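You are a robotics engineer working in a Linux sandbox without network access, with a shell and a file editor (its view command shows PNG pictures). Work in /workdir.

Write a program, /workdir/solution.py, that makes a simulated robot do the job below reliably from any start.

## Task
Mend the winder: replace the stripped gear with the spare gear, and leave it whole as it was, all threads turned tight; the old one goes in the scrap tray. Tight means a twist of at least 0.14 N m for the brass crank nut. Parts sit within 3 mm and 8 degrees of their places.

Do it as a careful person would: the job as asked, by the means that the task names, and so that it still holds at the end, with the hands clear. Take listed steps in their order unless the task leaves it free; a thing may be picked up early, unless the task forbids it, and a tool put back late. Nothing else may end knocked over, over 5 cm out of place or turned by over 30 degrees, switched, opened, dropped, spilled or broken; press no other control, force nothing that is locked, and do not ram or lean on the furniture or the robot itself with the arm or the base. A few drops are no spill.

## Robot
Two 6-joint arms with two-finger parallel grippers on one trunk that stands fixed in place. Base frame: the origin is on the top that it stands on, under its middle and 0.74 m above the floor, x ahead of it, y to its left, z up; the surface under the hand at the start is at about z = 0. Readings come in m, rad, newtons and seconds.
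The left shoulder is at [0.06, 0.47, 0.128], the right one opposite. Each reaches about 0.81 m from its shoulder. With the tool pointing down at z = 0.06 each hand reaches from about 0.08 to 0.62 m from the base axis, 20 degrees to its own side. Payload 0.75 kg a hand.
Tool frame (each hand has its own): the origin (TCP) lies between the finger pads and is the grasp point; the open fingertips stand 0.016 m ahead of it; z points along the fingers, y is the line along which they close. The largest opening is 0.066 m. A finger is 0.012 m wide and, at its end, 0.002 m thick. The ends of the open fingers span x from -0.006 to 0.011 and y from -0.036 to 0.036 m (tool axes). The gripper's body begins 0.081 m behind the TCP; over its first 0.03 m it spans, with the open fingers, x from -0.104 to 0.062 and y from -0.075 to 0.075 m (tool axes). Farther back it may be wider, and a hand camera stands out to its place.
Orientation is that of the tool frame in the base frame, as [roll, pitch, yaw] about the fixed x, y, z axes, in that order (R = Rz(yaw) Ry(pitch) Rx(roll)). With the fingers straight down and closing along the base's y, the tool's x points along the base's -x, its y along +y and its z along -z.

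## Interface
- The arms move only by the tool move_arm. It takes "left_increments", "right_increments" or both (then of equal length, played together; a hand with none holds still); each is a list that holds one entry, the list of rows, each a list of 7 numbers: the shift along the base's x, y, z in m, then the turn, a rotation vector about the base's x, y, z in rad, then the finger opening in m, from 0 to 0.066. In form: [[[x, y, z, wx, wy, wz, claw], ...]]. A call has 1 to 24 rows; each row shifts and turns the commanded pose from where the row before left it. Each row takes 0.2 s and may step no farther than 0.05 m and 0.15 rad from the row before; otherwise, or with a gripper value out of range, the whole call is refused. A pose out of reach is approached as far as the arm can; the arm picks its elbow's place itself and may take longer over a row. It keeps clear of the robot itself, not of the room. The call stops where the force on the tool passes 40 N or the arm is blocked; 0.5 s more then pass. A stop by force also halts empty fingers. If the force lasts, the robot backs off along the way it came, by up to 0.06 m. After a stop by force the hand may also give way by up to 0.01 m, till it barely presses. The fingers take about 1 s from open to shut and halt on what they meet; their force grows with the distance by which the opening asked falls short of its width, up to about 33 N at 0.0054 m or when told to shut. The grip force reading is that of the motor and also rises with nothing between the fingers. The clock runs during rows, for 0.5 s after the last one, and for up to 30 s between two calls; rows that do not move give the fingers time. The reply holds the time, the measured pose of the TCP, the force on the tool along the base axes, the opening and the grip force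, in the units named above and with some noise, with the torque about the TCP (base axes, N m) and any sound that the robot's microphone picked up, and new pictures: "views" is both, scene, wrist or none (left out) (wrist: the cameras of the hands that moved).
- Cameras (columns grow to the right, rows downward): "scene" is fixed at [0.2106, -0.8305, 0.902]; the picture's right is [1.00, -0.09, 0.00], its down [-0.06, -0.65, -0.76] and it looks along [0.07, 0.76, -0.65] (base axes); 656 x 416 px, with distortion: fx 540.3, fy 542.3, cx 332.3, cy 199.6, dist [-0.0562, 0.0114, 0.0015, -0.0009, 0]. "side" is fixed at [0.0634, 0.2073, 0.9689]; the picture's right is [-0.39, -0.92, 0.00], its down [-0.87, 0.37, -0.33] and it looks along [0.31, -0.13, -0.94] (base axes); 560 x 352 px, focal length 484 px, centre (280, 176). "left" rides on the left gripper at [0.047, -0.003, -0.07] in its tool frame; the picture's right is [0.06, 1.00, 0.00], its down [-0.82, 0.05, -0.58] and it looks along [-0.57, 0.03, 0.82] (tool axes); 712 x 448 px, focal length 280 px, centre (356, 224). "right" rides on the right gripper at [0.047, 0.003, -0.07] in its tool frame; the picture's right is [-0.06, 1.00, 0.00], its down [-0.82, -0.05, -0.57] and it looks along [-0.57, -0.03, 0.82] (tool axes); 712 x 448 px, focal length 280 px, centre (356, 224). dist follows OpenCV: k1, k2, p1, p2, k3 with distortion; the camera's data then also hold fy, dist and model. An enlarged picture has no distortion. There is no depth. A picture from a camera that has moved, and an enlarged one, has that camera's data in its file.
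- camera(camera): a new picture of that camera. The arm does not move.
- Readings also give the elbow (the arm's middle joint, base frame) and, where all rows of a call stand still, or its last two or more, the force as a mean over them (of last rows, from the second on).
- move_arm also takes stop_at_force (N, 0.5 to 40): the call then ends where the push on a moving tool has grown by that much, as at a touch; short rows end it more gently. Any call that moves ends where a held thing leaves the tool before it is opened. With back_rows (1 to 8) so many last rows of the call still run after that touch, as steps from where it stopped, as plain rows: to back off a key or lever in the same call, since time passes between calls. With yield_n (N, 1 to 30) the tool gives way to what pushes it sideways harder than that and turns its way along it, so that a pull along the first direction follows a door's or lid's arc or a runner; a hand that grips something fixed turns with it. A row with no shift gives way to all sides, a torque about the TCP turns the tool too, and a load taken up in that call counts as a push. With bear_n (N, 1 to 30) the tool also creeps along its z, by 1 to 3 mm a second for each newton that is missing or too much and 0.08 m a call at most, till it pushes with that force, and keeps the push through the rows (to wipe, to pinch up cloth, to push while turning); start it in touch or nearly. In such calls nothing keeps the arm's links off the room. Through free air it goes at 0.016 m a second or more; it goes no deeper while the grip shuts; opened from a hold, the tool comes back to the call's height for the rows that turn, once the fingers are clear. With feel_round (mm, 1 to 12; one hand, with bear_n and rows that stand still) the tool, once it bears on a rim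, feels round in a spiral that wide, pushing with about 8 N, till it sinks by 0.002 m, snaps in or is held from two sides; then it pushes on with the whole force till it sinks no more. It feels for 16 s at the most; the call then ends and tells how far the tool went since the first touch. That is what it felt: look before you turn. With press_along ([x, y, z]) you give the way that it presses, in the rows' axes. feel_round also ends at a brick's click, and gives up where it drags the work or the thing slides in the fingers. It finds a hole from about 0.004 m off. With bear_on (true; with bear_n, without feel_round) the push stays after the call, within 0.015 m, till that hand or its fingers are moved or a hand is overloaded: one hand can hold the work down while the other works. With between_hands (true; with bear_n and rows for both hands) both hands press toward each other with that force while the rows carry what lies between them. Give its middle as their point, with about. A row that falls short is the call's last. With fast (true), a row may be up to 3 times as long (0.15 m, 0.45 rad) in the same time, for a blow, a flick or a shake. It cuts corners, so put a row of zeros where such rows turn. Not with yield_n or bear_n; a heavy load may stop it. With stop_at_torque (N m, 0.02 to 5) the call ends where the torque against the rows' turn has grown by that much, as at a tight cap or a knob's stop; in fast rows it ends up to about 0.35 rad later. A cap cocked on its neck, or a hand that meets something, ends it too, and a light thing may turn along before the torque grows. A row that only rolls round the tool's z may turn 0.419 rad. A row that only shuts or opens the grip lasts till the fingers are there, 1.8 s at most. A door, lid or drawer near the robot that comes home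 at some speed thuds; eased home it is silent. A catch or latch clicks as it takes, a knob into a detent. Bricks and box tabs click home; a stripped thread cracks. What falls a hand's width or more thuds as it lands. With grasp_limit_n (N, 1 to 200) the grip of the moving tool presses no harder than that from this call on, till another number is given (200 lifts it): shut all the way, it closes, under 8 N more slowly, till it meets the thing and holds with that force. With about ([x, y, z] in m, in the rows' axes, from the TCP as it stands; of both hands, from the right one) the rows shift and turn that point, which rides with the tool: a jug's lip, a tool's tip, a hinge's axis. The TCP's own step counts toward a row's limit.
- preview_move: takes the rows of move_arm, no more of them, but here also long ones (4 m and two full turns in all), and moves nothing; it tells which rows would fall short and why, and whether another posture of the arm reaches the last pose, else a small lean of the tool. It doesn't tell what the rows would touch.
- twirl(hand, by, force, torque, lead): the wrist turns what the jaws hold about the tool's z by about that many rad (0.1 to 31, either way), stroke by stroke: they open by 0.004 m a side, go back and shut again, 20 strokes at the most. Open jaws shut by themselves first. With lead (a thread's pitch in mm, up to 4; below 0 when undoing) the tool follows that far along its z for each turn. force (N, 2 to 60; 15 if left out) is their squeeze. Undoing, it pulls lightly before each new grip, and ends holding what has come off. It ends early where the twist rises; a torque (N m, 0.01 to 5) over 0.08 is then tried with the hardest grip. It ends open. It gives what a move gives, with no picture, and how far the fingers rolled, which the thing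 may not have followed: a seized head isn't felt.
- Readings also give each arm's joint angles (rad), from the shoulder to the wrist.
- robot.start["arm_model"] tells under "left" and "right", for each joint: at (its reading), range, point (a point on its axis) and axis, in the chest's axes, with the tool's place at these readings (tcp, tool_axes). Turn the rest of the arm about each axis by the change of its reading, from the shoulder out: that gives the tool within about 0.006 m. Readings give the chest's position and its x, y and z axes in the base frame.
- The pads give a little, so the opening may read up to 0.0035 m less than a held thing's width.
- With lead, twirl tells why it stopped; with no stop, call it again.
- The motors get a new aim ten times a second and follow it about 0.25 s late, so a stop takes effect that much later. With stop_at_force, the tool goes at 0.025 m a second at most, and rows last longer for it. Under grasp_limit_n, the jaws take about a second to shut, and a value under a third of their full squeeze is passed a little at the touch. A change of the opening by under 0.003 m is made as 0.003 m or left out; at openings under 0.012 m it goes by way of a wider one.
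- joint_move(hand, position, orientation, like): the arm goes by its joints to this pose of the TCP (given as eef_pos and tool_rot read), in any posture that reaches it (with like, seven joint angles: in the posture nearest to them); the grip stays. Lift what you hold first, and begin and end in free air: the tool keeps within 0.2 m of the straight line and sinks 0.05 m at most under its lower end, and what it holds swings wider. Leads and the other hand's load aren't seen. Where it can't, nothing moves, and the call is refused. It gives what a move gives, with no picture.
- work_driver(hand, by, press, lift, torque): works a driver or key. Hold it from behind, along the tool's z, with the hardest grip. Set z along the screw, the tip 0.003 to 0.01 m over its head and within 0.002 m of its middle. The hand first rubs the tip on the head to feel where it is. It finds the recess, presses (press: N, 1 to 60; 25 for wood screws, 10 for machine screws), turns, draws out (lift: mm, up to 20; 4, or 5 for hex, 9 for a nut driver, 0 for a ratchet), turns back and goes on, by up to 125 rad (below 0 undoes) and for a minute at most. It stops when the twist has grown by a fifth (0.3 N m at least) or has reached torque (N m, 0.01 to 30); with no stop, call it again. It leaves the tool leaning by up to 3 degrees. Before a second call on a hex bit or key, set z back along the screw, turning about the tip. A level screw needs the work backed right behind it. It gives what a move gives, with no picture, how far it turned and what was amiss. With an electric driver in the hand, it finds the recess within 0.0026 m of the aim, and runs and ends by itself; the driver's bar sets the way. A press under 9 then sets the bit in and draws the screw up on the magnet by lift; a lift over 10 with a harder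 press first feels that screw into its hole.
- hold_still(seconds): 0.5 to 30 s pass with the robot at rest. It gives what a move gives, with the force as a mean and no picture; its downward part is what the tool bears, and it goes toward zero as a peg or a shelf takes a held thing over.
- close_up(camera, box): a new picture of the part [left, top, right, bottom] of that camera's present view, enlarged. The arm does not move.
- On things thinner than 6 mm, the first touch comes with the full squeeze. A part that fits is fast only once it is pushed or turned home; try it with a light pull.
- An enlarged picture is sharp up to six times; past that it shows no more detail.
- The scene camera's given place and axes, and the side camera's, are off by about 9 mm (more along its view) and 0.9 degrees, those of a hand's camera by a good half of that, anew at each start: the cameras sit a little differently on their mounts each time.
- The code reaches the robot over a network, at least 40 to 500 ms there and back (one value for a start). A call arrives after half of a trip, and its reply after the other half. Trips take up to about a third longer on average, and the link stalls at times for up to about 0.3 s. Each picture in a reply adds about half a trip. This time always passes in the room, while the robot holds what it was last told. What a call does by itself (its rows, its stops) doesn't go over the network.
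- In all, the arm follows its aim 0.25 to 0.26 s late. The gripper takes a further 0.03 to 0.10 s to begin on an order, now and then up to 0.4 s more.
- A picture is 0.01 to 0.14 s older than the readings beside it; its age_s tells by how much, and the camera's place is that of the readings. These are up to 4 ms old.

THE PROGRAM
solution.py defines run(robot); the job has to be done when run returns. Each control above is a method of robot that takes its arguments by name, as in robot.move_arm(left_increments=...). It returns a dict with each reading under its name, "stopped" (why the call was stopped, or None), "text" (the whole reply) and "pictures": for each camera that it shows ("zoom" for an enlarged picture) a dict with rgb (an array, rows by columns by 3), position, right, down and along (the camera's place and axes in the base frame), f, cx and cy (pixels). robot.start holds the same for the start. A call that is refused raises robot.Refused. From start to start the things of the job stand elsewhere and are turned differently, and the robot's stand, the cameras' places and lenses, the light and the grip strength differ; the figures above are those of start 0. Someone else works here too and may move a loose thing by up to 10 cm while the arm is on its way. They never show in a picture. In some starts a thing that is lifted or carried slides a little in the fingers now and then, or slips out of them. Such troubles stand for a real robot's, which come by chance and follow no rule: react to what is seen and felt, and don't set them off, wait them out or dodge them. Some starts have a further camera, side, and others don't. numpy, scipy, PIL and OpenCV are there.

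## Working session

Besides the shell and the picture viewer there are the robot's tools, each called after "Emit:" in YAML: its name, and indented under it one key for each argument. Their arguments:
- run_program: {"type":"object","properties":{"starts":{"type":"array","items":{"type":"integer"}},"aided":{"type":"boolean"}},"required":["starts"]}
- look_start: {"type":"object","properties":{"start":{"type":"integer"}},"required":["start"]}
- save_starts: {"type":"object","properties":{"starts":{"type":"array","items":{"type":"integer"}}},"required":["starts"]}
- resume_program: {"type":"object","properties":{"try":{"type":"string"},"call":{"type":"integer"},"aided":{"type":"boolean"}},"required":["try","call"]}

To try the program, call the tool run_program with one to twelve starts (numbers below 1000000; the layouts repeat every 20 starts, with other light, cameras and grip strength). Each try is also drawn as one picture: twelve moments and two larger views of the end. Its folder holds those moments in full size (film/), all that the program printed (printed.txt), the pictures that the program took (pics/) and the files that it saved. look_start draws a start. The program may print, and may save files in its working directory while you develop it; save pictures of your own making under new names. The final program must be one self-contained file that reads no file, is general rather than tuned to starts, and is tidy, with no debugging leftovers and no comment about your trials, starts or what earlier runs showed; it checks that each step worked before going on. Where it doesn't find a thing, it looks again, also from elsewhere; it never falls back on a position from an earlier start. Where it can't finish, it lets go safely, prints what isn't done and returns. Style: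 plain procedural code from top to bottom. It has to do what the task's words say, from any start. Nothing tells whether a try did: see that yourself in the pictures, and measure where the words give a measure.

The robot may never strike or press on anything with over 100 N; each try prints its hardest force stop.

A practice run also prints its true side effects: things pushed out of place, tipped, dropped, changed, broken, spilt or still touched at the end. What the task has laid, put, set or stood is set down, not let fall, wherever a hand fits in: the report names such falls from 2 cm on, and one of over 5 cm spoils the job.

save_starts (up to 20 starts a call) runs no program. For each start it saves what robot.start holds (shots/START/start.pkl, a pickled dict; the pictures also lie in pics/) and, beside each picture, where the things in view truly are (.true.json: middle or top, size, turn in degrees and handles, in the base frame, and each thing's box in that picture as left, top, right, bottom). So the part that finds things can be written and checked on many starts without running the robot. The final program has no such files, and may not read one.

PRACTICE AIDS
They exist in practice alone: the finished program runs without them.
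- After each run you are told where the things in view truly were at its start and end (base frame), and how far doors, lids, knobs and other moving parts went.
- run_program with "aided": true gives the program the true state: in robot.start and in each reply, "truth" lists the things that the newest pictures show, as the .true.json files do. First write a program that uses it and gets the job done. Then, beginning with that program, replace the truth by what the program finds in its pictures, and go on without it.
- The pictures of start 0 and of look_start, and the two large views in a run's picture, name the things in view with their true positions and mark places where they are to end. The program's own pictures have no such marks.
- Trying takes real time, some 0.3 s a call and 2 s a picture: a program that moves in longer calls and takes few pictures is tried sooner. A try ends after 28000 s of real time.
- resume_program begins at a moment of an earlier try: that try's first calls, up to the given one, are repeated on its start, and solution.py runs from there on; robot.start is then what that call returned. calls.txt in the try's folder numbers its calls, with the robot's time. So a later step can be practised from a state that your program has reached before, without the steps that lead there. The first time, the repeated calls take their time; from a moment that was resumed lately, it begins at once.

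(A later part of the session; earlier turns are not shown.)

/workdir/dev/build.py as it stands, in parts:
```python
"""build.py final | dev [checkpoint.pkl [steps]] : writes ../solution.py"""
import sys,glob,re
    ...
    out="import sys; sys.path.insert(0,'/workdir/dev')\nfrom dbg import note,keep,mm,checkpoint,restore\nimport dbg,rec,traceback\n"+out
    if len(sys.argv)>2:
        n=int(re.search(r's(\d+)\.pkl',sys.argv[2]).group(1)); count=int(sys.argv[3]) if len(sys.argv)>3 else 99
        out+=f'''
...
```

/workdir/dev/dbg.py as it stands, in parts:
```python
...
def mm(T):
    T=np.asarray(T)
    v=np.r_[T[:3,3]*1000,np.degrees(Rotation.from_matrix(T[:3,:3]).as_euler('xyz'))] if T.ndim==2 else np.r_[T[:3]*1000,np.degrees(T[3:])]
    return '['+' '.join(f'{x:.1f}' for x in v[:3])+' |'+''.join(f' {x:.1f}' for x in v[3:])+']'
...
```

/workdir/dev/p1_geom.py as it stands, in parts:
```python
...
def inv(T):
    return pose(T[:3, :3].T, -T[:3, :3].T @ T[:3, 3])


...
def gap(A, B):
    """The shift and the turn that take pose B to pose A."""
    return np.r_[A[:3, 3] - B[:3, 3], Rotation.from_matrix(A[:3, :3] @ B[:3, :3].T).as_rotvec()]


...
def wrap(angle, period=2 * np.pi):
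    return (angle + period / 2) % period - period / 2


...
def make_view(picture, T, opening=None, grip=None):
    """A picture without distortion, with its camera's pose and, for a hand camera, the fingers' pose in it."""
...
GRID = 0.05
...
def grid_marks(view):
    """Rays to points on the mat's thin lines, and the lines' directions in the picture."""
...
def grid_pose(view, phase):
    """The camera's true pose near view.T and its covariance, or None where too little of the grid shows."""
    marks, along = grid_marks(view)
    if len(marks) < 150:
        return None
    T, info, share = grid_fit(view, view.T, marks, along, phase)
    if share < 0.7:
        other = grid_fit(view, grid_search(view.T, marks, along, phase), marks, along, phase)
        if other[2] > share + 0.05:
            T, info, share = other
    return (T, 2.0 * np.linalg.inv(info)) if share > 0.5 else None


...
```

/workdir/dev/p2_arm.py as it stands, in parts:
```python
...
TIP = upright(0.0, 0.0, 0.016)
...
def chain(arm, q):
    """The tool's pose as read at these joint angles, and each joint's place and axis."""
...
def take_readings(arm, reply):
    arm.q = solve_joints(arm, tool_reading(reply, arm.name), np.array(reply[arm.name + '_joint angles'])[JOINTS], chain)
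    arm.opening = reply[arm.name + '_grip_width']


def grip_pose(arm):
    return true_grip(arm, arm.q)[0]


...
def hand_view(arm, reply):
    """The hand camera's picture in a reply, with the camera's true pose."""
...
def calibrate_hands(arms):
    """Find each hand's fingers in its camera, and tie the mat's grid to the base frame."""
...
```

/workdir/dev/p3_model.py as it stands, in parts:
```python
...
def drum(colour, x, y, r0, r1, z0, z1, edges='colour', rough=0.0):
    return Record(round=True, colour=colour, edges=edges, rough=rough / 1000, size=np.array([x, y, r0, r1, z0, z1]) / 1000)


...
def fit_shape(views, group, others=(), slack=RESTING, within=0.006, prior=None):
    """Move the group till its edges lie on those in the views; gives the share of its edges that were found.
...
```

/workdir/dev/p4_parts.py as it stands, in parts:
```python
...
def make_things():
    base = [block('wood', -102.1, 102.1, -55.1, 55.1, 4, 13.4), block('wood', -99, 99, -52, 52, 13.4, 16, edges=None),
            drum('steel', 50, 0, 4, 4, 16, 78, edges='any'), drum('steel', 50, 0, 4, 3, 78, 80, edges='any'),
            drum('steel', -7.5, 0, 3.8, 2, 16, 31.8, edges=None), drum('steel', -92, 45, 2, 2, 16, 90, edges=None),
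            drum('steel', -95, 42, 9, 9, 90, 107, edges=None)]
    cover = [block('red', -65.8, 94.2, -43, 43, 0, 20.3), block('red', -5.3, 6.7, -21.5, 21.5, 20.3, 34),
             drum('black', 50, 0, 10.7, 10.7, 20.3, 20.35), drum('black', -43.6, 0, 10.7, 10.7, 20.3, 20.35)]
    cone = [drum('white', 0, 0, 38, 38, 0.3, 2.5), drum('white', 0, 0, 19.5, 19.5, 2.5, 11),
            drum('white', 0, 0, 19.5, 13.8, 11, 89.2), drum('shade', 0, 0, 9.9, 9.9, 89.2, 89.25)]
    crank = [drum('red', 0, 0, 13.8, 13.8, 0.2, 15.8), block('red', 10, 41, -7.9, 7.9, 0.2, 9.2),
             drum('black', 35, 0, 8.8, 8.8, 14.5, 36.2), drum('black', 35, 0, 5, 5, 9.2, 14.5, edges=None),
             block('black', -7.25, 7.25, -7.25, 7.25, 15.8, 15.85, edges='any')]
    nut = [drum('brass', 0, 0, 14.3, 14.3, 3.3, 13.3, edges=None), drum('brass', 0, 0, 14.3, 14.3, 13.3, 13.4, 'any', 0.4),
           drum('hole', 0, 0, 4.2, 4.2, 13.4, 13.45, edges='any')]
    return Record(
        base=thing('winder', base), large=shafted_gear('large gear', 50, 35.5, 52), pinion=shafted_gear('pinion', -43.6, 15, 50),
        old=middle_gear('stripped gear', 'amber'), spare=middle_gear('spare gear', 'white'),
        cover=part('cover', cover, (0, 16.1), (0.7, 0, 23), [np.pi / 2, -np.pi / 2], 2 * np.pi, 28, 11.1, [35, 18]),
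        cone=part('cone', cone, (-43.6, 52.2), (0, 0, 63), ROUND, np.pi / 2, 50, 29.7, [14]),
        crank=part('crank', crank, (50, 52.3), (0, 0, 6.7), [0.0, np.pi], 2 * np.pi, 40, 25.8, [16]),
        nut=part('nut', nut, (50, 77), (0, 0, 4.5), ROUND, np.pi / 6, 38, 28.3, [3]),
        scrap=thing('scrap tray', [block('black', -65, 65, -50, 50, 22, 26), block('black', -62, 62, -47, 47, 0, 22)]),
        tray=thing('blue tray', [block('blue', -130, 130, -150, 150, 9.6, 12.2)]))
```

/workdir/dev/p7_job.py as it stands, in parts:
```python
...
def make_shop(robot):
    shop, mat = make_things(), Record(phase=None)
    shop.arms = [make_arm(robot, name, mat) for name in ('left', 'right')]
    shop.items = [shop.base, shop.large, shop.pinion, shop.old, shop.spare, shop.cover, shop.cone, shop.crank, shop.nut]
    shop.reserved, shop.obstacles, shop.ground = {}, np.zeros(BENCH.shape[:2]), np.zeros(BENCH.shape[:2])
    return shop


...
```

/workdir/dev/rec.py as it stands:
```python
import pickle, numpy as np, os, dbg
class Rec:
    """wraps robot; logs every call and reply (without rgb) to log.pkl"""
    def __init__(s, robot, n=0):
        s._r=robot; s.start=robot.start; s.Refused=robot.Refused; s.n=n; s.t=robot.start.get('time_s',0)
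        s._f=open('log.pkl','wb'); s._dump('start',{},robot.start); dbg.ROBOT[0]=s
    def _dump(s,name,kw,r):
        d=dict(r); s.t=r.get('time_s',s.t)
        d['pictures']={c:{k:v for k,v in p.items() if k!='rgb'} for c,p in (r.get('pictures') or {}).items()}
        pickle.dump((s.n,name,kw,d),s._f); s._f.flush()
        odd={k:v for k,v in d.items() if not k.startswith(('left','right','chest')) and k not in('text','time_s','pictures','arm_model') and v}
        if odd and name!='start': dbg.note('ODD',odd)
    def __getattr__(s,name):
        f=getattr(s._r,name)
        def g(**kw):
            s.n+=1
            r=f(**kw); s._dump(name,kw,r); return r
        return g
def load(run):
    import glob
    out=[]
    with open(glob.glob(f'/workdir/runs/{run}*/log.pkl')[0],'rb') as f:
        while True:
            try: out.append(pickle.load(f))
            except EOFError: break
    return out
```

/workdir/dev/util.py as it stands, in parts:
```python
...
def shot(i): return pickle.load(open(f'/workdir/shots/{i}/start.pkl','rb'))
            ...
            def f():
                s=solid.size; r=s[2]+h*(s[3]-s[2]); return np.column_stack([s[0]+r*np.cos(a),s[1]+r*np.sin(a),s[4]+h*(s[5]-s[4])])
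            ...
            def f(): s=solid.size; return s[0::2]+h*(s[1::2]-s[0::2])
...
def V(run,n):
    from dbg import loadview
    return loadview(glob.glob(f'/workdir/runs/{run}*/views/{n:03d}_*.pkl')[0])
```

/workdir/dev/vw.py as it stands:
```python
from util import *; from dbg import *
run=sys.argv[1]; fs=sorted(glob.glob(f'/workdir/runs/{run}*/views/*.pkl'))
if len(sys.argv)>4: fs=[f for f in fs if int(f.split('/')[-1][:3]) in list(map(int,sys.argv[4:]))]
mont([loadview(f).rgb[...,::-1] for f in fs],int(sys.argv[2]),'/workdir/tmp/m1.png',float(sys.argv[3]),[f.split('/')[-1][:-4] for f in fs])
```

```bash
cd /workdir; cut -c1-200 runs/021_start14/out.txt | head -120
```

```text
22 v8 found winder 0.66 [241.3 131.0 -0.0 | -0.0 -0.0 -90.3]
22 v8 found scrap tray 0.52 [465.9 -108.8 -0.0 | 0.0 0.0 75.1]
22 v8 found spare gear 0.57 [259.7 -78.1 5.0 | 0.0 -0.0 -0.0]
22 v8 found blue tray 0.81 [315.3 446.3 -0.0 | -0.0 0.0 85.2]
22 v8 == take the nut off sim 39 wall 57
29 v10 sight winder 0.91 True [241.3 131.1 0.0 | -0.0 -0.0 -90.3] d [0.0 0.1 0.0 | -0.0 0.0 -0.0]
29 v10 sight nut 0.88 True [241.6 81.6 72.2 | -0.0 -0.0 -90.3] d [0.6 0.6 3.2 | -0.0 0.0 -0.0]
34 v10 approach nut -46 True [0.2 0.1 -0.8 | 0.3 -0.3 -0.2]
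35 v10   stroke 0.01 28.3 31.9
37 v10   stroke 0.05 28.3 32.0
39 v10   stroke 0.15 28.1 31.9
41 v10   stroke 0.1 28.1 31.8
44 v12 sight winder 0.93 True [241.2 131.2 -0.0 | -0.0 -0.0 -90.7] d [-0.1 0.2 -0.0 | 0.0 0.0 -0.4]
44 v12 sight nut 0.93 True [241.4 82.0 72.9 | -0.0 -0.0 -90.7] d [0.2 0.2 0.6 | -0.0 0.0 0.0]
44 v12 nut height 3.86
45 v12   stroke 0.11 28.3 32.3
47 v12   stroke 0.07 28.3 32.2
49 v12   stroke 0.08 28.3 31.9
51 v12   stroke 0.06 28.3 31.6
54 v14 sight winder 0.85 True [241.2 131.1 -0.0 | -0.0 0.0 -90.7] d [-0.0 -0.1 -0.0 | 0.0 0.0 -0.0]
54 v14 sight nut 0.93 True [241.5 82.0 74.2 | -0.0 -0.0 -90.7] d [0.1 0.1 1.4 | -0.0 0.0 -0.0]
54 v14 nut height 5.24
55 v14   stroke 0.12 28.1 32.3
57 v14   stroke 0.06 28.1 32.0
59 v14   stroke 0.04 28.3 32.1
61 v14   stroke 0.04 28.3 32.3
64 v16 sight winder 0.83 True [240.9 131.3 -0.0 | -0.0 0.0 -90.9] d [-0.4 0.2 -0.0 | 0.0 0.0 -0.2]
64 v16 sight nut 0.93 True [241.0 82.2 75.5 | -0.0 -0.0 -90.9] d [0.0 -0.0 1.3 | -0.0 0.0 0.0]
64 v16 nut height 6.49
67 v16   stroke 0.07 28.6 32.0
69 v16   stroke 0.1 28.6 32.0
71 v16   stroke 0.05 28.3 32.2
73 v16   stroke 0.09 28.3 32.4
76 v18 sight winder 0.79 True [240.4 131.5 -0.0 | -0.0 0.0 -91.1] d [-0.4 0.1 0.0 | 0.0 0.0 -0.2]
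76 v18 sight nut 0.92 True [240.3 82.4 76.8 | -0.0 -0.0 -91.1] d [-0.1 0.1 1.4 | -0.0 -0.0 0.0]
76 v18 nut height 7.84
77 v18   stroke 0.1 28.6 31.8
79 v18   stroke 0.05 28.6 31.8
81 v18   stroke 0.01 28.3 31.8
83 v18   stroke 0.1 28.3 32.3
86 v20 sight winder 0.81 True [240.4 131.5 0.0 | -0.0 0.0 -91.2] d [-0.1 0.0 0.0 | 0.0 0.0 -0.1]
86 v20 sight nut 0.93 True [240.3 82.4 78.1 | -0.0 -0.0 -91.1] d [0.0 -0.0 1.2 | 0.0 0.0 -0.0]
86 v20 nut height 9.06
92 v20   stroke 0.02 28.1 31.9
94 v20   stroke 0.05 28.1 32.1
96 v20   stroke 0.05 28.3 32.8
98 v20   stroke 0.05 28.3 31.7
101 v22 sight winder 0.82 True [240.2 131.5 0.0 | -0.0 0.0 -91.2] d [-0.2 0.0 0.0 | 0.0 0.0 -0.1]
101 v22 sight nut 0.94 True [240.2 82.3 79.1 | -0.0 -0.0 -91.2] d [0.1 -0.1 1.1 | 0.0 0.0 -0.0]
101 v22 nut height 10.11
104 v22   stroke 0.05 28.3 31.8
106 v22   stroke 0.07 28.3 32.2
108 v22   stroke 0.06 28.1 31.6
110 v22   stroke 0.07 28.3 32.1
113 v24 sight winder 0.8 True [240.1 131.6 0.0 | -0.0 0.0 -91.2] d [-0.1 0.1 0.0 | -0.0 -0.0 0.0]
113 v24 sight nut 0.9 True [239.7 82.3 79.2 | -0.0 -0.0 -91.2] d [-0.4 -0.1 0.1 | 0.0 -0.0 0.0]
113 v24 nut height 10.24
119 v24 width nut 28.6
121 v26 sight nut 0.88 True [239.6 82.3 79.5 | -0.0 -0.0 -91.2] d [-0.1 -0.1 0.3 | -0.0 0.0 -0.0]
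121 v26 hold nut [1.6 -0.2 4.5 | 179.8 -0.1 133.6]
122 v26 lifted nut [-0.2 -0.5 -3.8 | 0.4 0.2 0.0] 28.6
128 v28 check_hold nut 0.88 True [0.2 -0.0 -0.4 | -0.0 0.3 -0.0]
129 v28 set_down nut [275.0 520.0 5.0 | 0.0 0.0 120.0] 5.2
130 v28  dip 3.2 2.0
132 v28 == take the crank off sim 330 wall 556
138 v30 sight winder 0.85 True [239.7 131.2 0.0 | -0.0 0.0 -91.3] d [-0.4 -0.4 -0.0 | 0.0 -0.0 -0.1]
138 v30 sight crank 0.79 True [238.5 81.2 52.0 | 0.2 0.1 -91.2] d [-0.1 -0.0 -0.3 | 0.1 -0.2 0.1]
141 v30 approach crank 0 True [0.3 0.1 -0.3 | 0.0 0.0 -0.2]
142 v30 width crank 25.8
144 v32 sight crank 0.76 True [239.1 81.1 51.7 | 0.2 0.1 -91.2] d [0.7 -0.2 -0.3 | 0.0 -0.0 -0.0]
144 v32 hold crank [1.3 0.1 6.8 | -179.8 0.0 179.8]
145 v32 lifted crank [-0.2 0.7 -7.8 | 0.6 0.4 0.2] 25.8
150 v34 check_hold crank 0.21 True [1.4 0.3 -1.6 | -1.3 -2.4 -1.3]
151 v34 ODD {'stopped': 'stopped in row 4 (left hand): the force on the tool passed its limit at 52 N (the readings are from after the stop); the commanded pose is now the measured one', 'stops so far
151 v34 MISHAP the left arm was stopped: stopped in row 4 (left hand): the force on the tool passed its limit at 52 N (the readings are from after the stop); the commanded pose is now the measured one
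152 v34 ODD {'stops so far': '1, the hardest at 52 N'}
153 v34 ODD {'stops so far': '1, the hardest at 52 N'}
154 v34 ODD {'stopped': 'stopped in row 5 (left hand): the force on the tool passed its limit at 48 N (the readings are from after the stop); the commanded pose is now the measured one', 'stops so far
154 v34 MISHAP the left arm was stopped: stopped in row 5 (left hand): the force on the tool passed its limit at 48 N (the readings are from after the stop); the commanded pose is now the measured one
155 v34 ODD {'stops so far': '2, the hardest at 52 N'}
156 v34 ODD {'stops so far': '2, the hardest at 52 N'}
157 v34 ODD {'stopped': 'stopped in row 6 (left hand): the force on the tool passed its limit at 40 N (the readings are from after the stop); the commanded pose is now the measured one', 'stops so far
157 v34 MISHAP the left arm was stopped: stopped in row 6 (left hand): the force on the tool passed its limit at 40 N (the readings are from after the stop); the commanded pose is now the measured one
158 v34 ODD {'stops so far': '3, the hardest at 52 N'}
159 v34 ODD {'stops so far': '3, the hardest at 52 N'}
160 v34 ODD {'stopped': 'stopped in row 6 (left hand): the force on the tool passed its limit at 47 N (the readings are from after the stop); the commanded pose is now the measured one', 'stops so far
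160 v34 MISHAP the left arm was stopped: stopped in row 6 (left hand): the force on the tool passed its limit at 47 N (the readings are from after the stop); the commanded pose is now the measured one
161 v34 ODD {'stops so far': '4, the hardest at 52 N'}
162 v34 ODD {'stops so far': '4, the hardest at 52 N'}
163 v34 ODD {'stops so far': '4, the hardest at 52 N'}
164 v34 ODD {'stops so far': '4, the hardest at 52 N'}
165 v36 check_hold crank 0.23 True [1.1 0.1 -3.5 | 0.3 -1.5 0.7]
166 v36 ODD {'stopped': 'stopped in row 4 (left hand): the force on the tool passed its limit at 52 N (the readings are from after the stop); the commanded pose is now the measured one', 'stops so far
166 v36 MISHAP the left arm was stopped: stopped in row 4 (left hand): the force on the tool passed its limit at 52 N (the readings are from after the stop); the commanded pose is now the measured one
167 v36 ODD {'stops so far': '5, the hardest at 52 N'}
168 v36 ODD {'stops so far': '5, the hardest at 52 N'}
169 v36 ODD {'stops so far': '5, the hardest at 52 N'}
170 v36 ODD {'stops so far': '5, the hardest at 52 N'}
171 v38 check_hold crank 0.19 True [1.4 0.2 -2.4 | 0.2 -3.0 0.1]
172 v38 ODD {'stopped': 'stopped in row 4 (left hand): the force on the tool passed its limit at 46 N (the readings are from after the stop); the commanded pose is now the measured one', 'stops so far
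172 v38 MISHAP the left arm was stopped: stopped in row 4 (left hand): the force on the tool passed its limit at 46 N (the readings are from after the stop); the commanded pose is now the measured one
173 v38 ODD {'stops so far': '6, the hardest at 52 N'}
```

View /workdir/runs/021_start14/film.png

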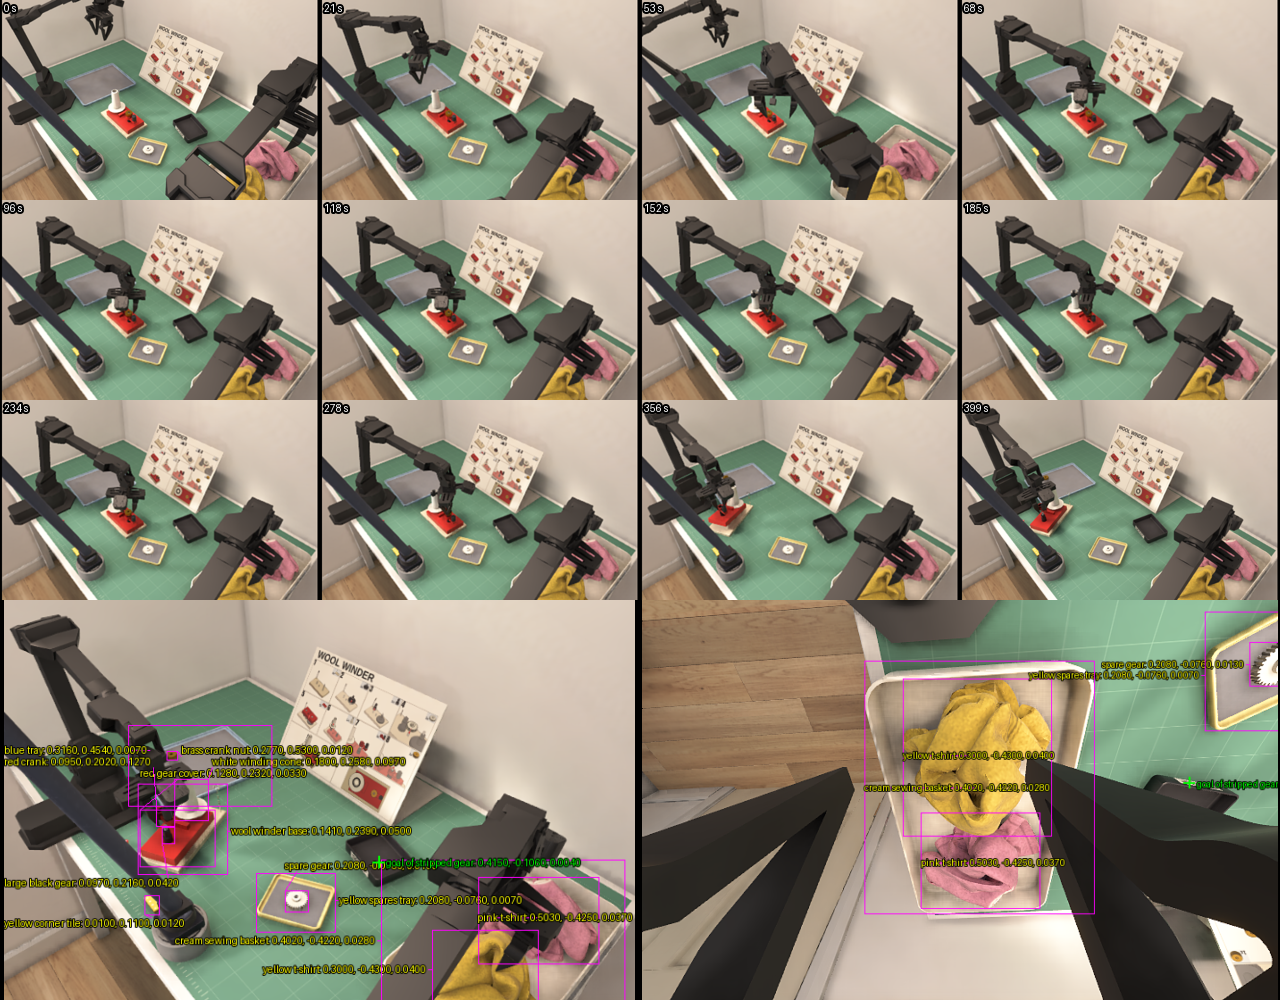

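```bash
cd /workdir/dev; python3 vw.py 021 3 0.62 5 6 7 8 9 10 31 32 33 34 35 37; python3 -c "
from rec import load; import numpy as np
L=load('021')
for n,name,kw,r in L[140:152]:
    if name=='move_arm':
        rows=np.array(kw['left_increments'][0]); print(n,len(rows),rows[:,:3].sum(0).round(4),r['time_s'],r['left_eef_pos'],r['left_tool_rot'],r['left_wrist_force'],r['left_grip_width'])
"; head -24 ../runs/021_start14/calls.txt | tr '\n' ';'
```

```text
140 7 [ 0.0013 -0.0015 -0.0239] 345.4 [0.2343, 0.0758, 0.0765] [3.136, 0.03, 1.578] [-1.5, 1.8, -1.3] 0.0384
141 4 [-0.0003  0.0006 -0.0008] 346.9 [0.234, 0.0771, 0.0756] [3.138, 0.024, 1.578] [0.3, 0.6, -1.5] 0.0384
142 2 [0. 0. 0.] 348.1 [0.2339, 0.0772, 0.0756] [3.138, 0.024, 1.578] [-0.1, 0.4, -0.5] 0.0258
143 1 [0. 0. 0.] 348.9 [0.2339, 0.0772, 0.0757] [3.138, 0.024, 1.578] [0.2, 0.9, -0.8] 0.0258
145 10 [-0.0002  0.0009  0.0298] 352.1 [0.2338, 0.0778, 0.0978] [-3.138, 0.014, 1.58] [4.1, -9.5, -5.0] 0.0258
146 2 [0.0002 0.0001 0.0244] 353.5 [0.2335, 0.0779, 0.1116] [-3.134, 0.005, 1.58] [0.4, -2.5, -14.3] 0.0258
147 9 [-0.1462  0.1387 -0.0147] 356.0 [0.0909, 0.2125, 0.1206] [-3.133, 0.037, 1.599] [3.0, -11.1, 1.7] 0.0258
148 7 [-0.0011  0.0008 -0.0759] 358.0 [0.0906, 0.2104, 0.0544] [-3.138, 0.054, 1.602] [2.2, -4.7, 27.3] 0.0231
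149 1 [0. 0. 0.] 358.8 [0.0906, 0.2104, 0.0544] [-3.138, 0.054, 1.602] [2.6, -4.3, 27.4] 0.0231
151 9 [-0.0008  0.0005 -0.0215] 360.7 [0.0908, 0.2104, 0.0546] [-3.138, 0.063, 1.602] [0.0, 5.2, 0.1] 0.0231
1 2.5 s move_arm;2 4.3 s move_arm;3 6.6 s move_arm;4 8.6 s move_arm;5 10.2 s move_arm;6 11.1 s move_arm;7 14.0 s move_arm;8 14.9 s move_arm;9 17.6 s move_arm;10 18.4 s move_arm;11 20.6 s move_arm;12 21.4 s move_arm;13 24.9 s move_arm;14 26.6 s move_arm;15 27.4 s move_arm;16 28.6 s move_arm;17 31.4 s move_arm;18 32.2 s move_arm;19 34.9 s move_arm;20 35.8 s move_arm;21 37.9 s move_arm;22 38.7 s move_arm;23 52.9 s move_arm;24 56.1 s move_arm;
```

View /workdir/tmp/m1.png

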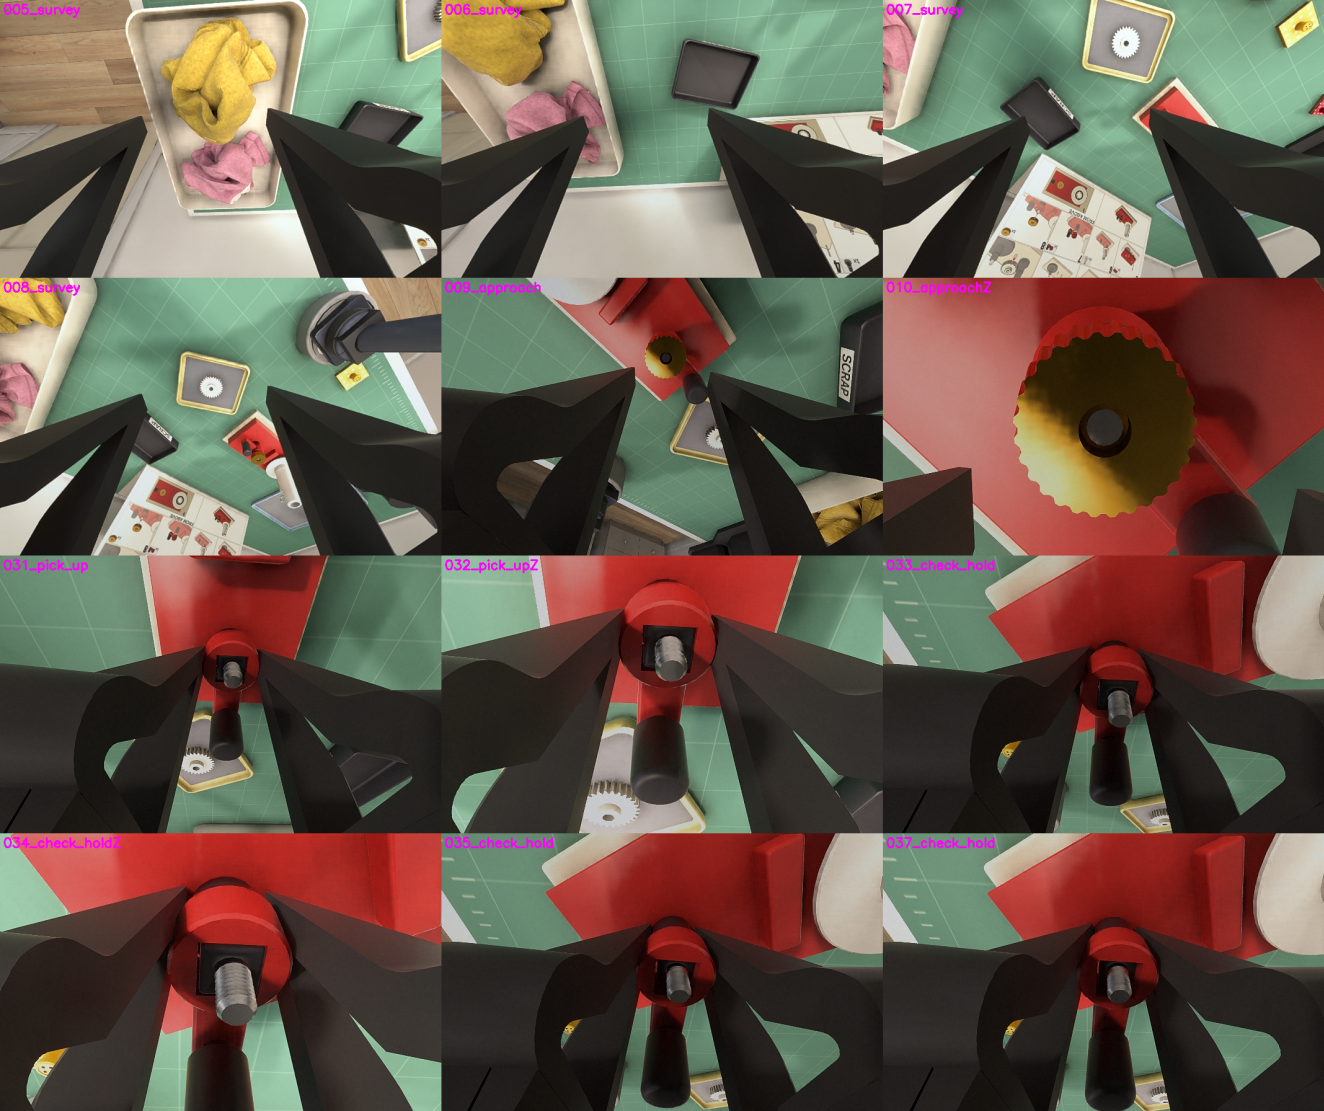

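```bash
cd /workdir; cat runs/018_start14/solution.py; cat runs/018_start14/out.txt | cut -c1-160 | head -40; ls runs/021_start14/film; cd dev;  python3 -c "
from rec import load; import numpy as np
L=load('018')
for n,name,kw,r in L[40:56]:
    if name=='move_arm':
        rows=np.array(kw['left_increments'][0]); print(n,len(rows),rows[:,:3].sum(0).round(4),r['time_s'],r['left_eef_pos'],r['left_tool_rot'],r['left_wrist_force'],r['left_grip_width'],r['left_grasp_force'])
"
```

```text
import sys; sys.path.insert(0,'/workdir/dev')
from shapes0 import *
from rec import Rec
from dbg import *
np.set_printoptions(precision=1,suppress=True,linewidth=200)
def run(robot):
    robot=Rec(robot); F=open('out.txt','w')
    def P(*a): print(robot.n,*a,file=F,flush=True)
    arms,W=load_state(robot,'/workdir/runs/017_start14/s78.pkl'); L,R=arms
    def G(p,hd,lean=0): return fingers_down(apply(W,p),yaw_of(W)+hd,lean)
    def rel(): return (inv(W)@grip_pose(L))[:3,3]*1000
    def snap(tag,*zs):
        v=keep(look(L),tag)
        for p,s in zs: keep(enlarge(L,v,p,s),tag+'z')
        return v
    def take(g,o,lift,tag,size):
        set_fingers(L,o); move(L,raised(g,0.03)); move(L,raised(g,0.015)); settle(L,raised(g,0.015),0.0008,0.002); move(L,g,0.005); settle(L,g)
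        snap(tag+'0'); r=set_fingers(L,0,grasp_limit_n=200); P(tag,'w',L.opening,rel()); snap(tag+'1')
        for h in (0.01,0.02,lift):
            r=move(L,raised(g,h),0.004); P('  ',rel(),r['stopped'],r.get('sound'))
        snap(tag+'2',(grip_pose(L)[:3,3],size))
    def put(g,o,high,tag):
        move(L,pose(grip_pose(L)[:3,:3],[*grip_pose(L)[:2,3],high])); move(L,pose(g[:3,:3],[*g[:2,3],high]),0.04); move(L,raised(g,0.015)); snap(tag+'3')
        r=move(L,raised(g,-0.003),0.003); P(tag,'put',gap(grip_pose(L),g)*1e3,r['stopped'],r.get('sound'))
        set_fingers(L,o); move(L,raised(g,0.03),0.008); snap(tag+'4'); move(L,pose(g[:3,:3],[*g[:2,3],high])); snap(tag+'5',(g[:3,3],0.06))
        save_state(arms,W,f's{robot.n}')
    def survey(tag,z,pts):
        for p,hd in (([0.0,0.03,z],0.0),([0.02,0.0,z],1.57),([0.02,0.0,z],-1.57)):
            move(L,G(p,hd),0.04); snap(tag,*[(apply(W,q),s) for q,s in pts])
    take(G([0.0515,0,0.081],0),0.04,0.04,'nut',0.025)
    put(fingers_down([0.13,0.20,0.0017],-np.pi/2),0.04,0.17,'nut')
    survey('a',0.17,[([0.06,0,0.07],0.03)])
    move(L,G([0.0515,0,0.17],0))
    take(G([0.0515,0,0.059],0),0.04,0.045,'crank',0.035)
    put(fingers_down([0.13,0.13,0.0065],-np.pi/2),0.04,0.17,'crank')
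    move(L,G([-0.0425,0,0.18],0)); take(G([-0.0425,0,0.115],0),0.05,0.045,'cone',0.05)
    put(fingers_down([0.38,0.24,0.063],-np.pi/2),0.05,0.2,'cone')
    survey('b',0.13,[([0.05,0,0.06],0.022),([-0.044,0,0.06],0.022)])
    move(L,G([0.0007,0.002,0.13],1.57)); take(G([0.0007,0.002,0.039],1.57),0.028,0.085,'cover',0.08)
    put(fingers_down([0.385,0.11,0.023],0.0-0.001),0.028,0.15,'cover')
    survey('c',0.12,[([0.05,0,0.04],0.04),([-0.0,0,0.025],0.03),([-0.044,0,0.04],0.025)])
    save_state(arms,W,f's{robot.n}')
10 nut w 0.0283 [50.7  0.2 81.4]
12    [49.3 -0.8 87.1] None None
13    [52.1  0.6 98. ] None None
14    [ 50.5  -0.3 118.9] None None
21 nut put [ 0.1 -1.4  2.6 -8.9 -1.1 -2.9] None None
53 crank w 0.0258 [52.9  0.4 60.3]
55    [53.1 -0.1 63.4] None None
56    [50.  -0.6 78.7] None None
57    [ 51.5   2.2 105.1] None None
64 crank put [-0.2 -0.2  1.3 -7.7 -0.8  4.6] None None
81 cone w 0.0298 [-42.3   0.  115.4]
83    [-43.4  -0.2 122.6] None None
84    [-43.   -0.5 135. ] None None
85    [-42.3   0.5 158.6] None None
92 cone put [ 1.3 -1.3  0.2 -5.  -3.7  3.6] None None
126 cover w 0.0111 [ 0.5  2.4 39.3]
128    [ 0.6  2.2 44.9] None None
129    [ 0.5  2.2 57.8] None None
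130    [  0.7   1.1 122.6] None None
137 cover put [ 0.9 -1.2  0.  -4.3 -4.4  2.1] None None
00_0s.png
01_21s.png
02_53s.png
03_68s.png
04_96s.png
05_118s.png
06_152s.png
07_185s.png
08_234s.png
09_278s.png
10_356s.png
11_399s.png
40 7 [ 0.0011 -0.0023 -0.0814] 405.0 [0.2384, 0.0711, 0.11] [3.138, 0.031, 1.616] [-0.3, -0.4, -0.6] 0.0403 0.0
41 4 [ 0.0003  0.0001 -0.0168] 406.5 [0.241, 0.073, 0.0921] [-3.141, 0.027, 1.614] [0.5, -1.0, -0.2] 0.0403 0.1
42 4 [-0.001  -0.0005  0.0003] 407.9 [0.2388, 0.0721, 0.0919] [-3.142, 0.028, 1.619] [0.0, 1.2, -1.1] 0.0403 0.1
43 7 [ 0.0001 -0.0002 -0.0156] 409.9 [0.2389, 0.0715, 0.0753] [-3.14, 0.024, 1.62] [2.3, -2.2, -0.4] 0.0403 0.2
44 4 [-0.0003  0.0002  0.0006] 411.3 [0.2378, 0.0726, 0.0737] [-3.136, 0.021, 1.619] [0.1, 1.0, -3.3] 0.0403 0.0
45 4 [ 0.0003 -0.0003  0.0021] 412.8 [0.2384, 0.0726, 0.0749] [-3.14, 0.019, 1.616] [-2.3, 4.8, -4.6] 0.0403 0.0
46 4 [-0.0001 -0.0004  0.0014] 414.2 [0.2375, 0.0713, 0.0753] [-3.14, 0.024, 1.616] [2.3, -5.7, -0.6] 0.0403 0.0
47 4 [-0.0001  0.0002  0.001 ] 415.6 [0.2379, 0.071, 0.0762] [3.136, 0.026, 1.614] [5.7, -15.0, 1.1] 0.0403 0.1
48 4 [-0.      0.0005  0.0002] 417.0 [0.2362, 0.0731, 0.077] [-3.14, 0.028, 1.616] [-3.6, 7.4, -5.3] 0.0403 0.1
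49 4 [ 0.0015 -0.0001 -0.0003] 418.5 [0.2387, 0.0726, 0.0788] [3.136, 0.025, 1.62] [-1.8, 2.9, -2.4] 0.0403 0.0
50 4 [ 0.0005  0.     -0.0011] 420.0 [0.2393, 0.0721, 0.0797] [3.133, 0.026, 1.62] [-5.2, 12.2, -4.8] 0.0403 0.1
51 4 [-0.0004  0.0001 -0.0024] 421.4 [0.2388, 0.0715, 0.0776] [3.136, 0.024, 1.621] [-2.5, 6.5, -3.0] 0.0403 0.0
52 1 [0. 0. 0.] 422.2 [0.2389, 0.0714, 0.0777] [3.136, 0.024, 1.621] [-2.8, 6.8, -2.8] 0.0403 0.1
53 2 [0. 0. 0.] 423.7 [0.2391, 0.0711, 0.0777] [3.136, 0.026, 1.62] [2.4, -4.7, 2.6] 0.0258 32.2
54 1 [0. 0. 0.] 424.6 [0.2391, 0.0711, 0.0777] [3.136, 0.026, 1.62] [2.1, -4.6, 1.4] 0.0258 31.7
55 6 [-0.0005  0.0005  0.0094] 426.5 [0.2386, 0.071, 0.0807] [3.141, 0.023, 1.613] [5.7, -12.0, 0.8] 0.0258 32.0
```

View /workdir/runs/021_start14/film/10_356s.png

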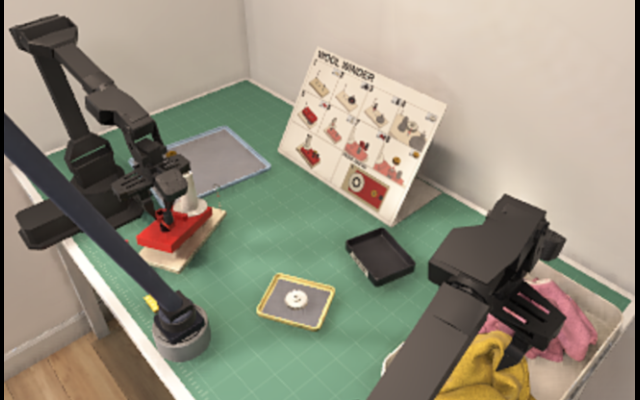

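```bash
cd /workdir/runs; python3 - <<'EOF'
import os,glob
for r in ('011_start14','011_start7'):
    print(r,[(os.path.basename(f),round(os.path.getmtime(f))%10000) for f in glob.glob(r+'/*') if os.path.isfile(f)], open(r+'/calls.txt').read().splitlines()[-1])
EOF
cd ../dev; cat > an22.py <<'EOF'
from p7_job import *
from util import *; from dbg import *; from rec import load
import p2_arm
class Rb: pass
rb=Rb(); rb.start=shot(14); shop=make_shop(rb); vs=calibrate_hands(shop.arms); print([v.exact for v in vs],shop.arms[0].mat.phase)
L=load('021')
for a in shop.arms: print(a.name,mm(gap(grip_pose(a),chain(a,a.q)[0]@TIP)))
k=0
for n,name,kw,r in L[1:23]:
    if r['pictures']:
        k+=1; a=shop.arms['right' in r['pictures']]; take_readings(a,r); v=V('021',k); r['pictures'][a.name]['rgb']=v.rgb
        pred=grip_pose(a); g=make_view(r['pictures'][a.name],pred@inv(a.grip)); marks,al=grid_marks(g); f=grid_pose(g,a.mat.phase)
        w=hand_view(a,r); raw=chain(a,a.q)[0]@TIP
        print(k,a.name,len(marks),w.exact,'pred',mm(gap(pred,raw)),'found',None if f is None else (mm(gap(f[0]@a.grip,raw)),np.sqrt(np.diag(f[1]))[:3]*1e3))
EOF
python3 an22.py
```

```text
011_start14 [('calls.txt', 0), ('solution.py', 9139), ('D.pkl', 9408), ('printed.txt', 9408), ('log.pkl', 9408), ('film.png', 0)] 148 343.8 s move_arm
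011_start7 [('calls.txt', 0), ('solution.py', 9139), ('D.pkl', 9445), ('printed.txt', 9445), ('log.pkl', 9445), ('film.png', 0)] 159 374.1 s move_arm
[True, True] [-0.02 -0.02]
left [1.8 1.6 0.3 | 1.3 0.4 -1.2]
right [47.6 -1.3 -0.9 | 0.9 2.5 3.6]
1 left 3314 True pred [1.1 1.9 0.5 | 1.1 0.8 -1.4] found ('[0.6 0.5 -0.1 | 0.8 1.0 -1.4]', array([0.24, 0.27, 0.1 ]))
2 left 2573 True pred [0.7 0.7 0.4 | 1.3 0.3 -1.3] found ('[2.1 1.2 -0.0 | 1.4 0.5 -1.2]', array([0.75, 0.21, 0.27]))
3 left 4246 True pred [2.9 2.1 -0.6 | 1.5 -0.1 -1.3] found ('[3.3 3.0 -1.2 | 1.4 0.0 -1.3]', array([0.22, 0.2 , 0.09]))
4 left 4009 True pred [4.7 4.0 -1.7 | 1.5 -0.4 -1.3] found ('[4.7 2.6 -1.2 | 1.5 -0.4 -1.4]', array([0.25, 0.25, 0.14]))
5 right 1445 True pred [41.8 1.0 2.6 | 0.4 2.6 3.5] found ('[49.5 -4.5 -0.2 | 0.1 2.8 3.6]', array([0.79, 0.57, 0.84]))
6 right 3107 True pred [48.5 -6.7 -0.8 | -1.0 1.9 3.6] found ('[51.6 -10.1 0.3 | -1.0 2.5 3.7]', array([0.42, 0.3 , 0.3 ]))
7 right 5671 True pred [53.9 -10.7 1.1 | -1.9 2.0 3.6] found ('[54.3 -13.1 0.8 | -1.9 1.8 3.6]', array([0.17, 0.17, 0.09]))
8 right 5228 True pred [56.9 -14.3 1.0 | -2.2 1.3 3.6] found ('[56.5 -14.1 0.9 | -2.3 1.3 3.6]', array([0.2 , 0.19, 0.14]))
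```

```bash
cd /workdir/dev; cat > ed.py <<'EOF'
def sub(f,a,b):
    f='/workdir/dev/'+f; s=open(f).read(); assert s.count(a)>=1,(f,a); open(f,'w').write(s.replace(a,b))
EOF
python3 - <<'EOF'
from ed import sub
sub('p1_geom.py',"    return (T, 2.0 * np.linalg.inv(info)) if share > 0.5 else None","    T[:2, 3] = view.T[:2, 3] + wrap(T[:2, 3] - view.T[:2, 3], GRID)\n    return (T, 2.0 * np.linalg.inv(info)) if share > 0.5 else None")
sub('p4_parts.py',"drum('brass', 0, 0, 14.3, 14.3, 3.3, 13.3, edges=None), drum('brass', 0, 0, 14.3, 14.3, 13.3, 13.4, 'any', 0.4)","drum('brass', 0, 0, 14.6, 14.6, 3.3, 13.3, edges=None), drum('brass', 0, 0, 14.6, 14.6, 13.3, 13.4, 'any', 0.4)")
sub('rec.py',"and k not in('text','time_s','pictures','arm_model') and v}","and k not in('text','time_s','pictures','arm_model','stops so far') and v}")
sub('rec.py',"r=f(**kw); s._dump(name,kw,r); return r","t=dbg.time.time(); r=f(**kw); r['wall']=dbg.time.time()-t; s._dump(name,kw,r); return r")
sub('rec.py',"'stops so far')","'stops so far','wall')")
sub('build.py',"    if len(sys.argv)>2:\n","    if len(sys.argv)>2 and sys.argv[2].endswith('.py'):\n        out+=open(sys.argv[2]).read()\n    elif len(sys.argv)>2:\n")
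EOF
cat > an23.py <<'EOF'
from p7_job import *
from util import *; from dbg import *
class Rb: pass
for i in range(20):
    rb=Rb(); rb.start=shot(i); shop=make_shop(rb); vs=calibrate_hands(shop.arms)
    print(i,[int(v.exact) for v in vs],(shop.arms[0].mat.phase*1e3).round(1),*[mm(gap(grip_pose(a),chain(a,a.q)[0]@TIP)) for a in shop.arms])
t=make_things()
for n in (9,11,13,21,23,25,27):
    vs=[V('021',n),V('021',n+1)]
    for k,(T,p) in vs[0].things.items(): getattr(t,k).T=T.copy()
    s=fit_shape(vs,[t.nut],[t.base,t.cover,t.crank] if n<27 else [],np.array([.003,.003,.005,.005,.005,.1]))
    print(n,round(s,2),mm(inv(t.base.T)@t.nut.T) if n<27 else mm(inv(vs[0].T@vs[0].grip)@t.nut.T))
EOF
python3 an23.py
```

```text
0 [1, 1] [-20.9 -17.8] [-1.1 -0.8 1.1 | -2.0 -1.1 -1.1] [1.1 0.8 -0.4 | -1.3 -1.2 1.0]
1 [1, 1] [-21.3 -15.1] [-0.3 3.6 -0.7 | 1.0 -1.6 0.7] [0.3 -3.6 -4.0 | -2.6 -0.2 -1.0]
2 [1, 1] [-20.5 -19.6] [0.6 -0.3 -1.1 | 0.8 -1.0 -2.4] [-0.6 0.3 0.6 | -0.1 -0.3 -3.2]
3 [1, 1] [-22.7 -13.4] [0.5 2.5 -0.9 | 1.3 -2.7 -1.1] [-0.5 -2.5 0.6 | -0.8 3.0 1.5]
4 [1, 1] [-20.6 -20.9] [-0.4 2.6 0.9 | -0.6 1.1 2.6] [0.5 -2.6 0.8 | -0.5 0.8 -4.9]
5 [1, 1] [-21.7 -20.7] [0.2 2.0 0.1 | 2.7 -1.2 -1.9] [-0.2 -2.0 0.7 | -0.8 -0.8 -0.8]
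6 [1, 1] [-20.2 -16.8] [-0.9 -0.4 0.8 | -1.9 -1.6 1.5] [0.9 0.4 1.2 | -0.4 0.4 0.9]
7 [1, 1] [-19.7 -21.6] [0.5 -0.1 0.6 | 1.1 -1.9 -3.8] [-0.2 0.3 0.6 | 1.2 -1.3 0.7]
8 [1, 1] [-20.2 -20.4] [-1.1 -0.8 0.3 | -1.9 0.7 -1.1] [1.1 0.8 -0.2 | 0.9 -0.7 -2.4]
9 [1, 1] [-22.8 -14.7] [-1.5 -0.6 -1.8 | 0.2 -3.6 0.3] [1.7 0.5 -0.7 | -3.2 -0.8 4.4]
10 [1, 1] [-20.2 -22.2] [-0.4 1.3 0.6 | 0.1 1.3 -0.4] [0.4 -1.3 -0.1 | -0.7 -0.7 1.7]
11 [1, 1] [-19.  -18.7] [-1.3 -0.3 1.3 | -1.2 0.4 2.6] [1.2 0.3 0.7 | 0.2 1.2 2.8]
12 [1, 1] [-18.4 -22.6] [6.7 -1.0 -1.1 | 2.5 -2.8 0.2] [-6.9 1.1 11.0 | 2.6 0.3 2.7]
13 [1, 1] [-20.9 -14.9] [0.1 -0.9 -0.3 | -0.3 -3.1 1.0] [-0.2 0.9 -1.2 | -1.0 1.2 -1.2]
14 [1, 1] [-19. -22.] [1.8 1.6 0.3 | 1.3 0.4 -1.2] [-2.0 -1.5 -0.7 | 0.9 2.6 3.6]
15 [1, 1] [-18.8 -22. ] [-0.4 3.0 1.2 | 2.7 1.6 -0.9] [0.2 -2.9 1.1 | 1.0 1.5 -5.5]
16 [1, 1] [-20.6 -22.1] [4.5 2.1 -0.5 | 4.3 -1.7 -1.6] [-4.5 -2.1 3.2 | 3.3 3.6 0.8]
17 [1, 1] [-19.9 -23. ] [2.8 1.5 0.1 | 1.8 -0.1 0.3] [-2.8 -1.5 -0.7 | 0.4 -0.5 -0.1]
18 [1, 1] [-20.4  24.9] [0.3 -1.4 0.8 | -1.0 2.4 -0.2] [-0.5 1.4 -0.5 | 0.2 -2.6 -1.8]
19 [1, 1] [-21.4 -20.3] [0.7 0.0 0.4 | 1.0 -1.5 -1.2] [-0.7 0.0 0.1 | 0.5 0.1 2.6]
9 0.89 [49.7 0.2 70.7 | 0.0 0.0 0.0]
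11 0.94 [49.4 0.1 72.0 | -0.0 -0.0 0.0]
13 0.92 [49.5 0.7 73.6 | -0.0 -0.0 0.0]
21 0.94 [49.6 0.5 78.3 | -0.0 -0.0 0.0]
23 0.9 [49.5 0.3 78.4 | -0.0 -0.0 0.0]
25 0.87 [49.5 0.4 79.2 | 0.0 -0.0 0.0]
27 0.85 [1.6 -0.2 4.6 | 179.8 -0.1 133.6]
```

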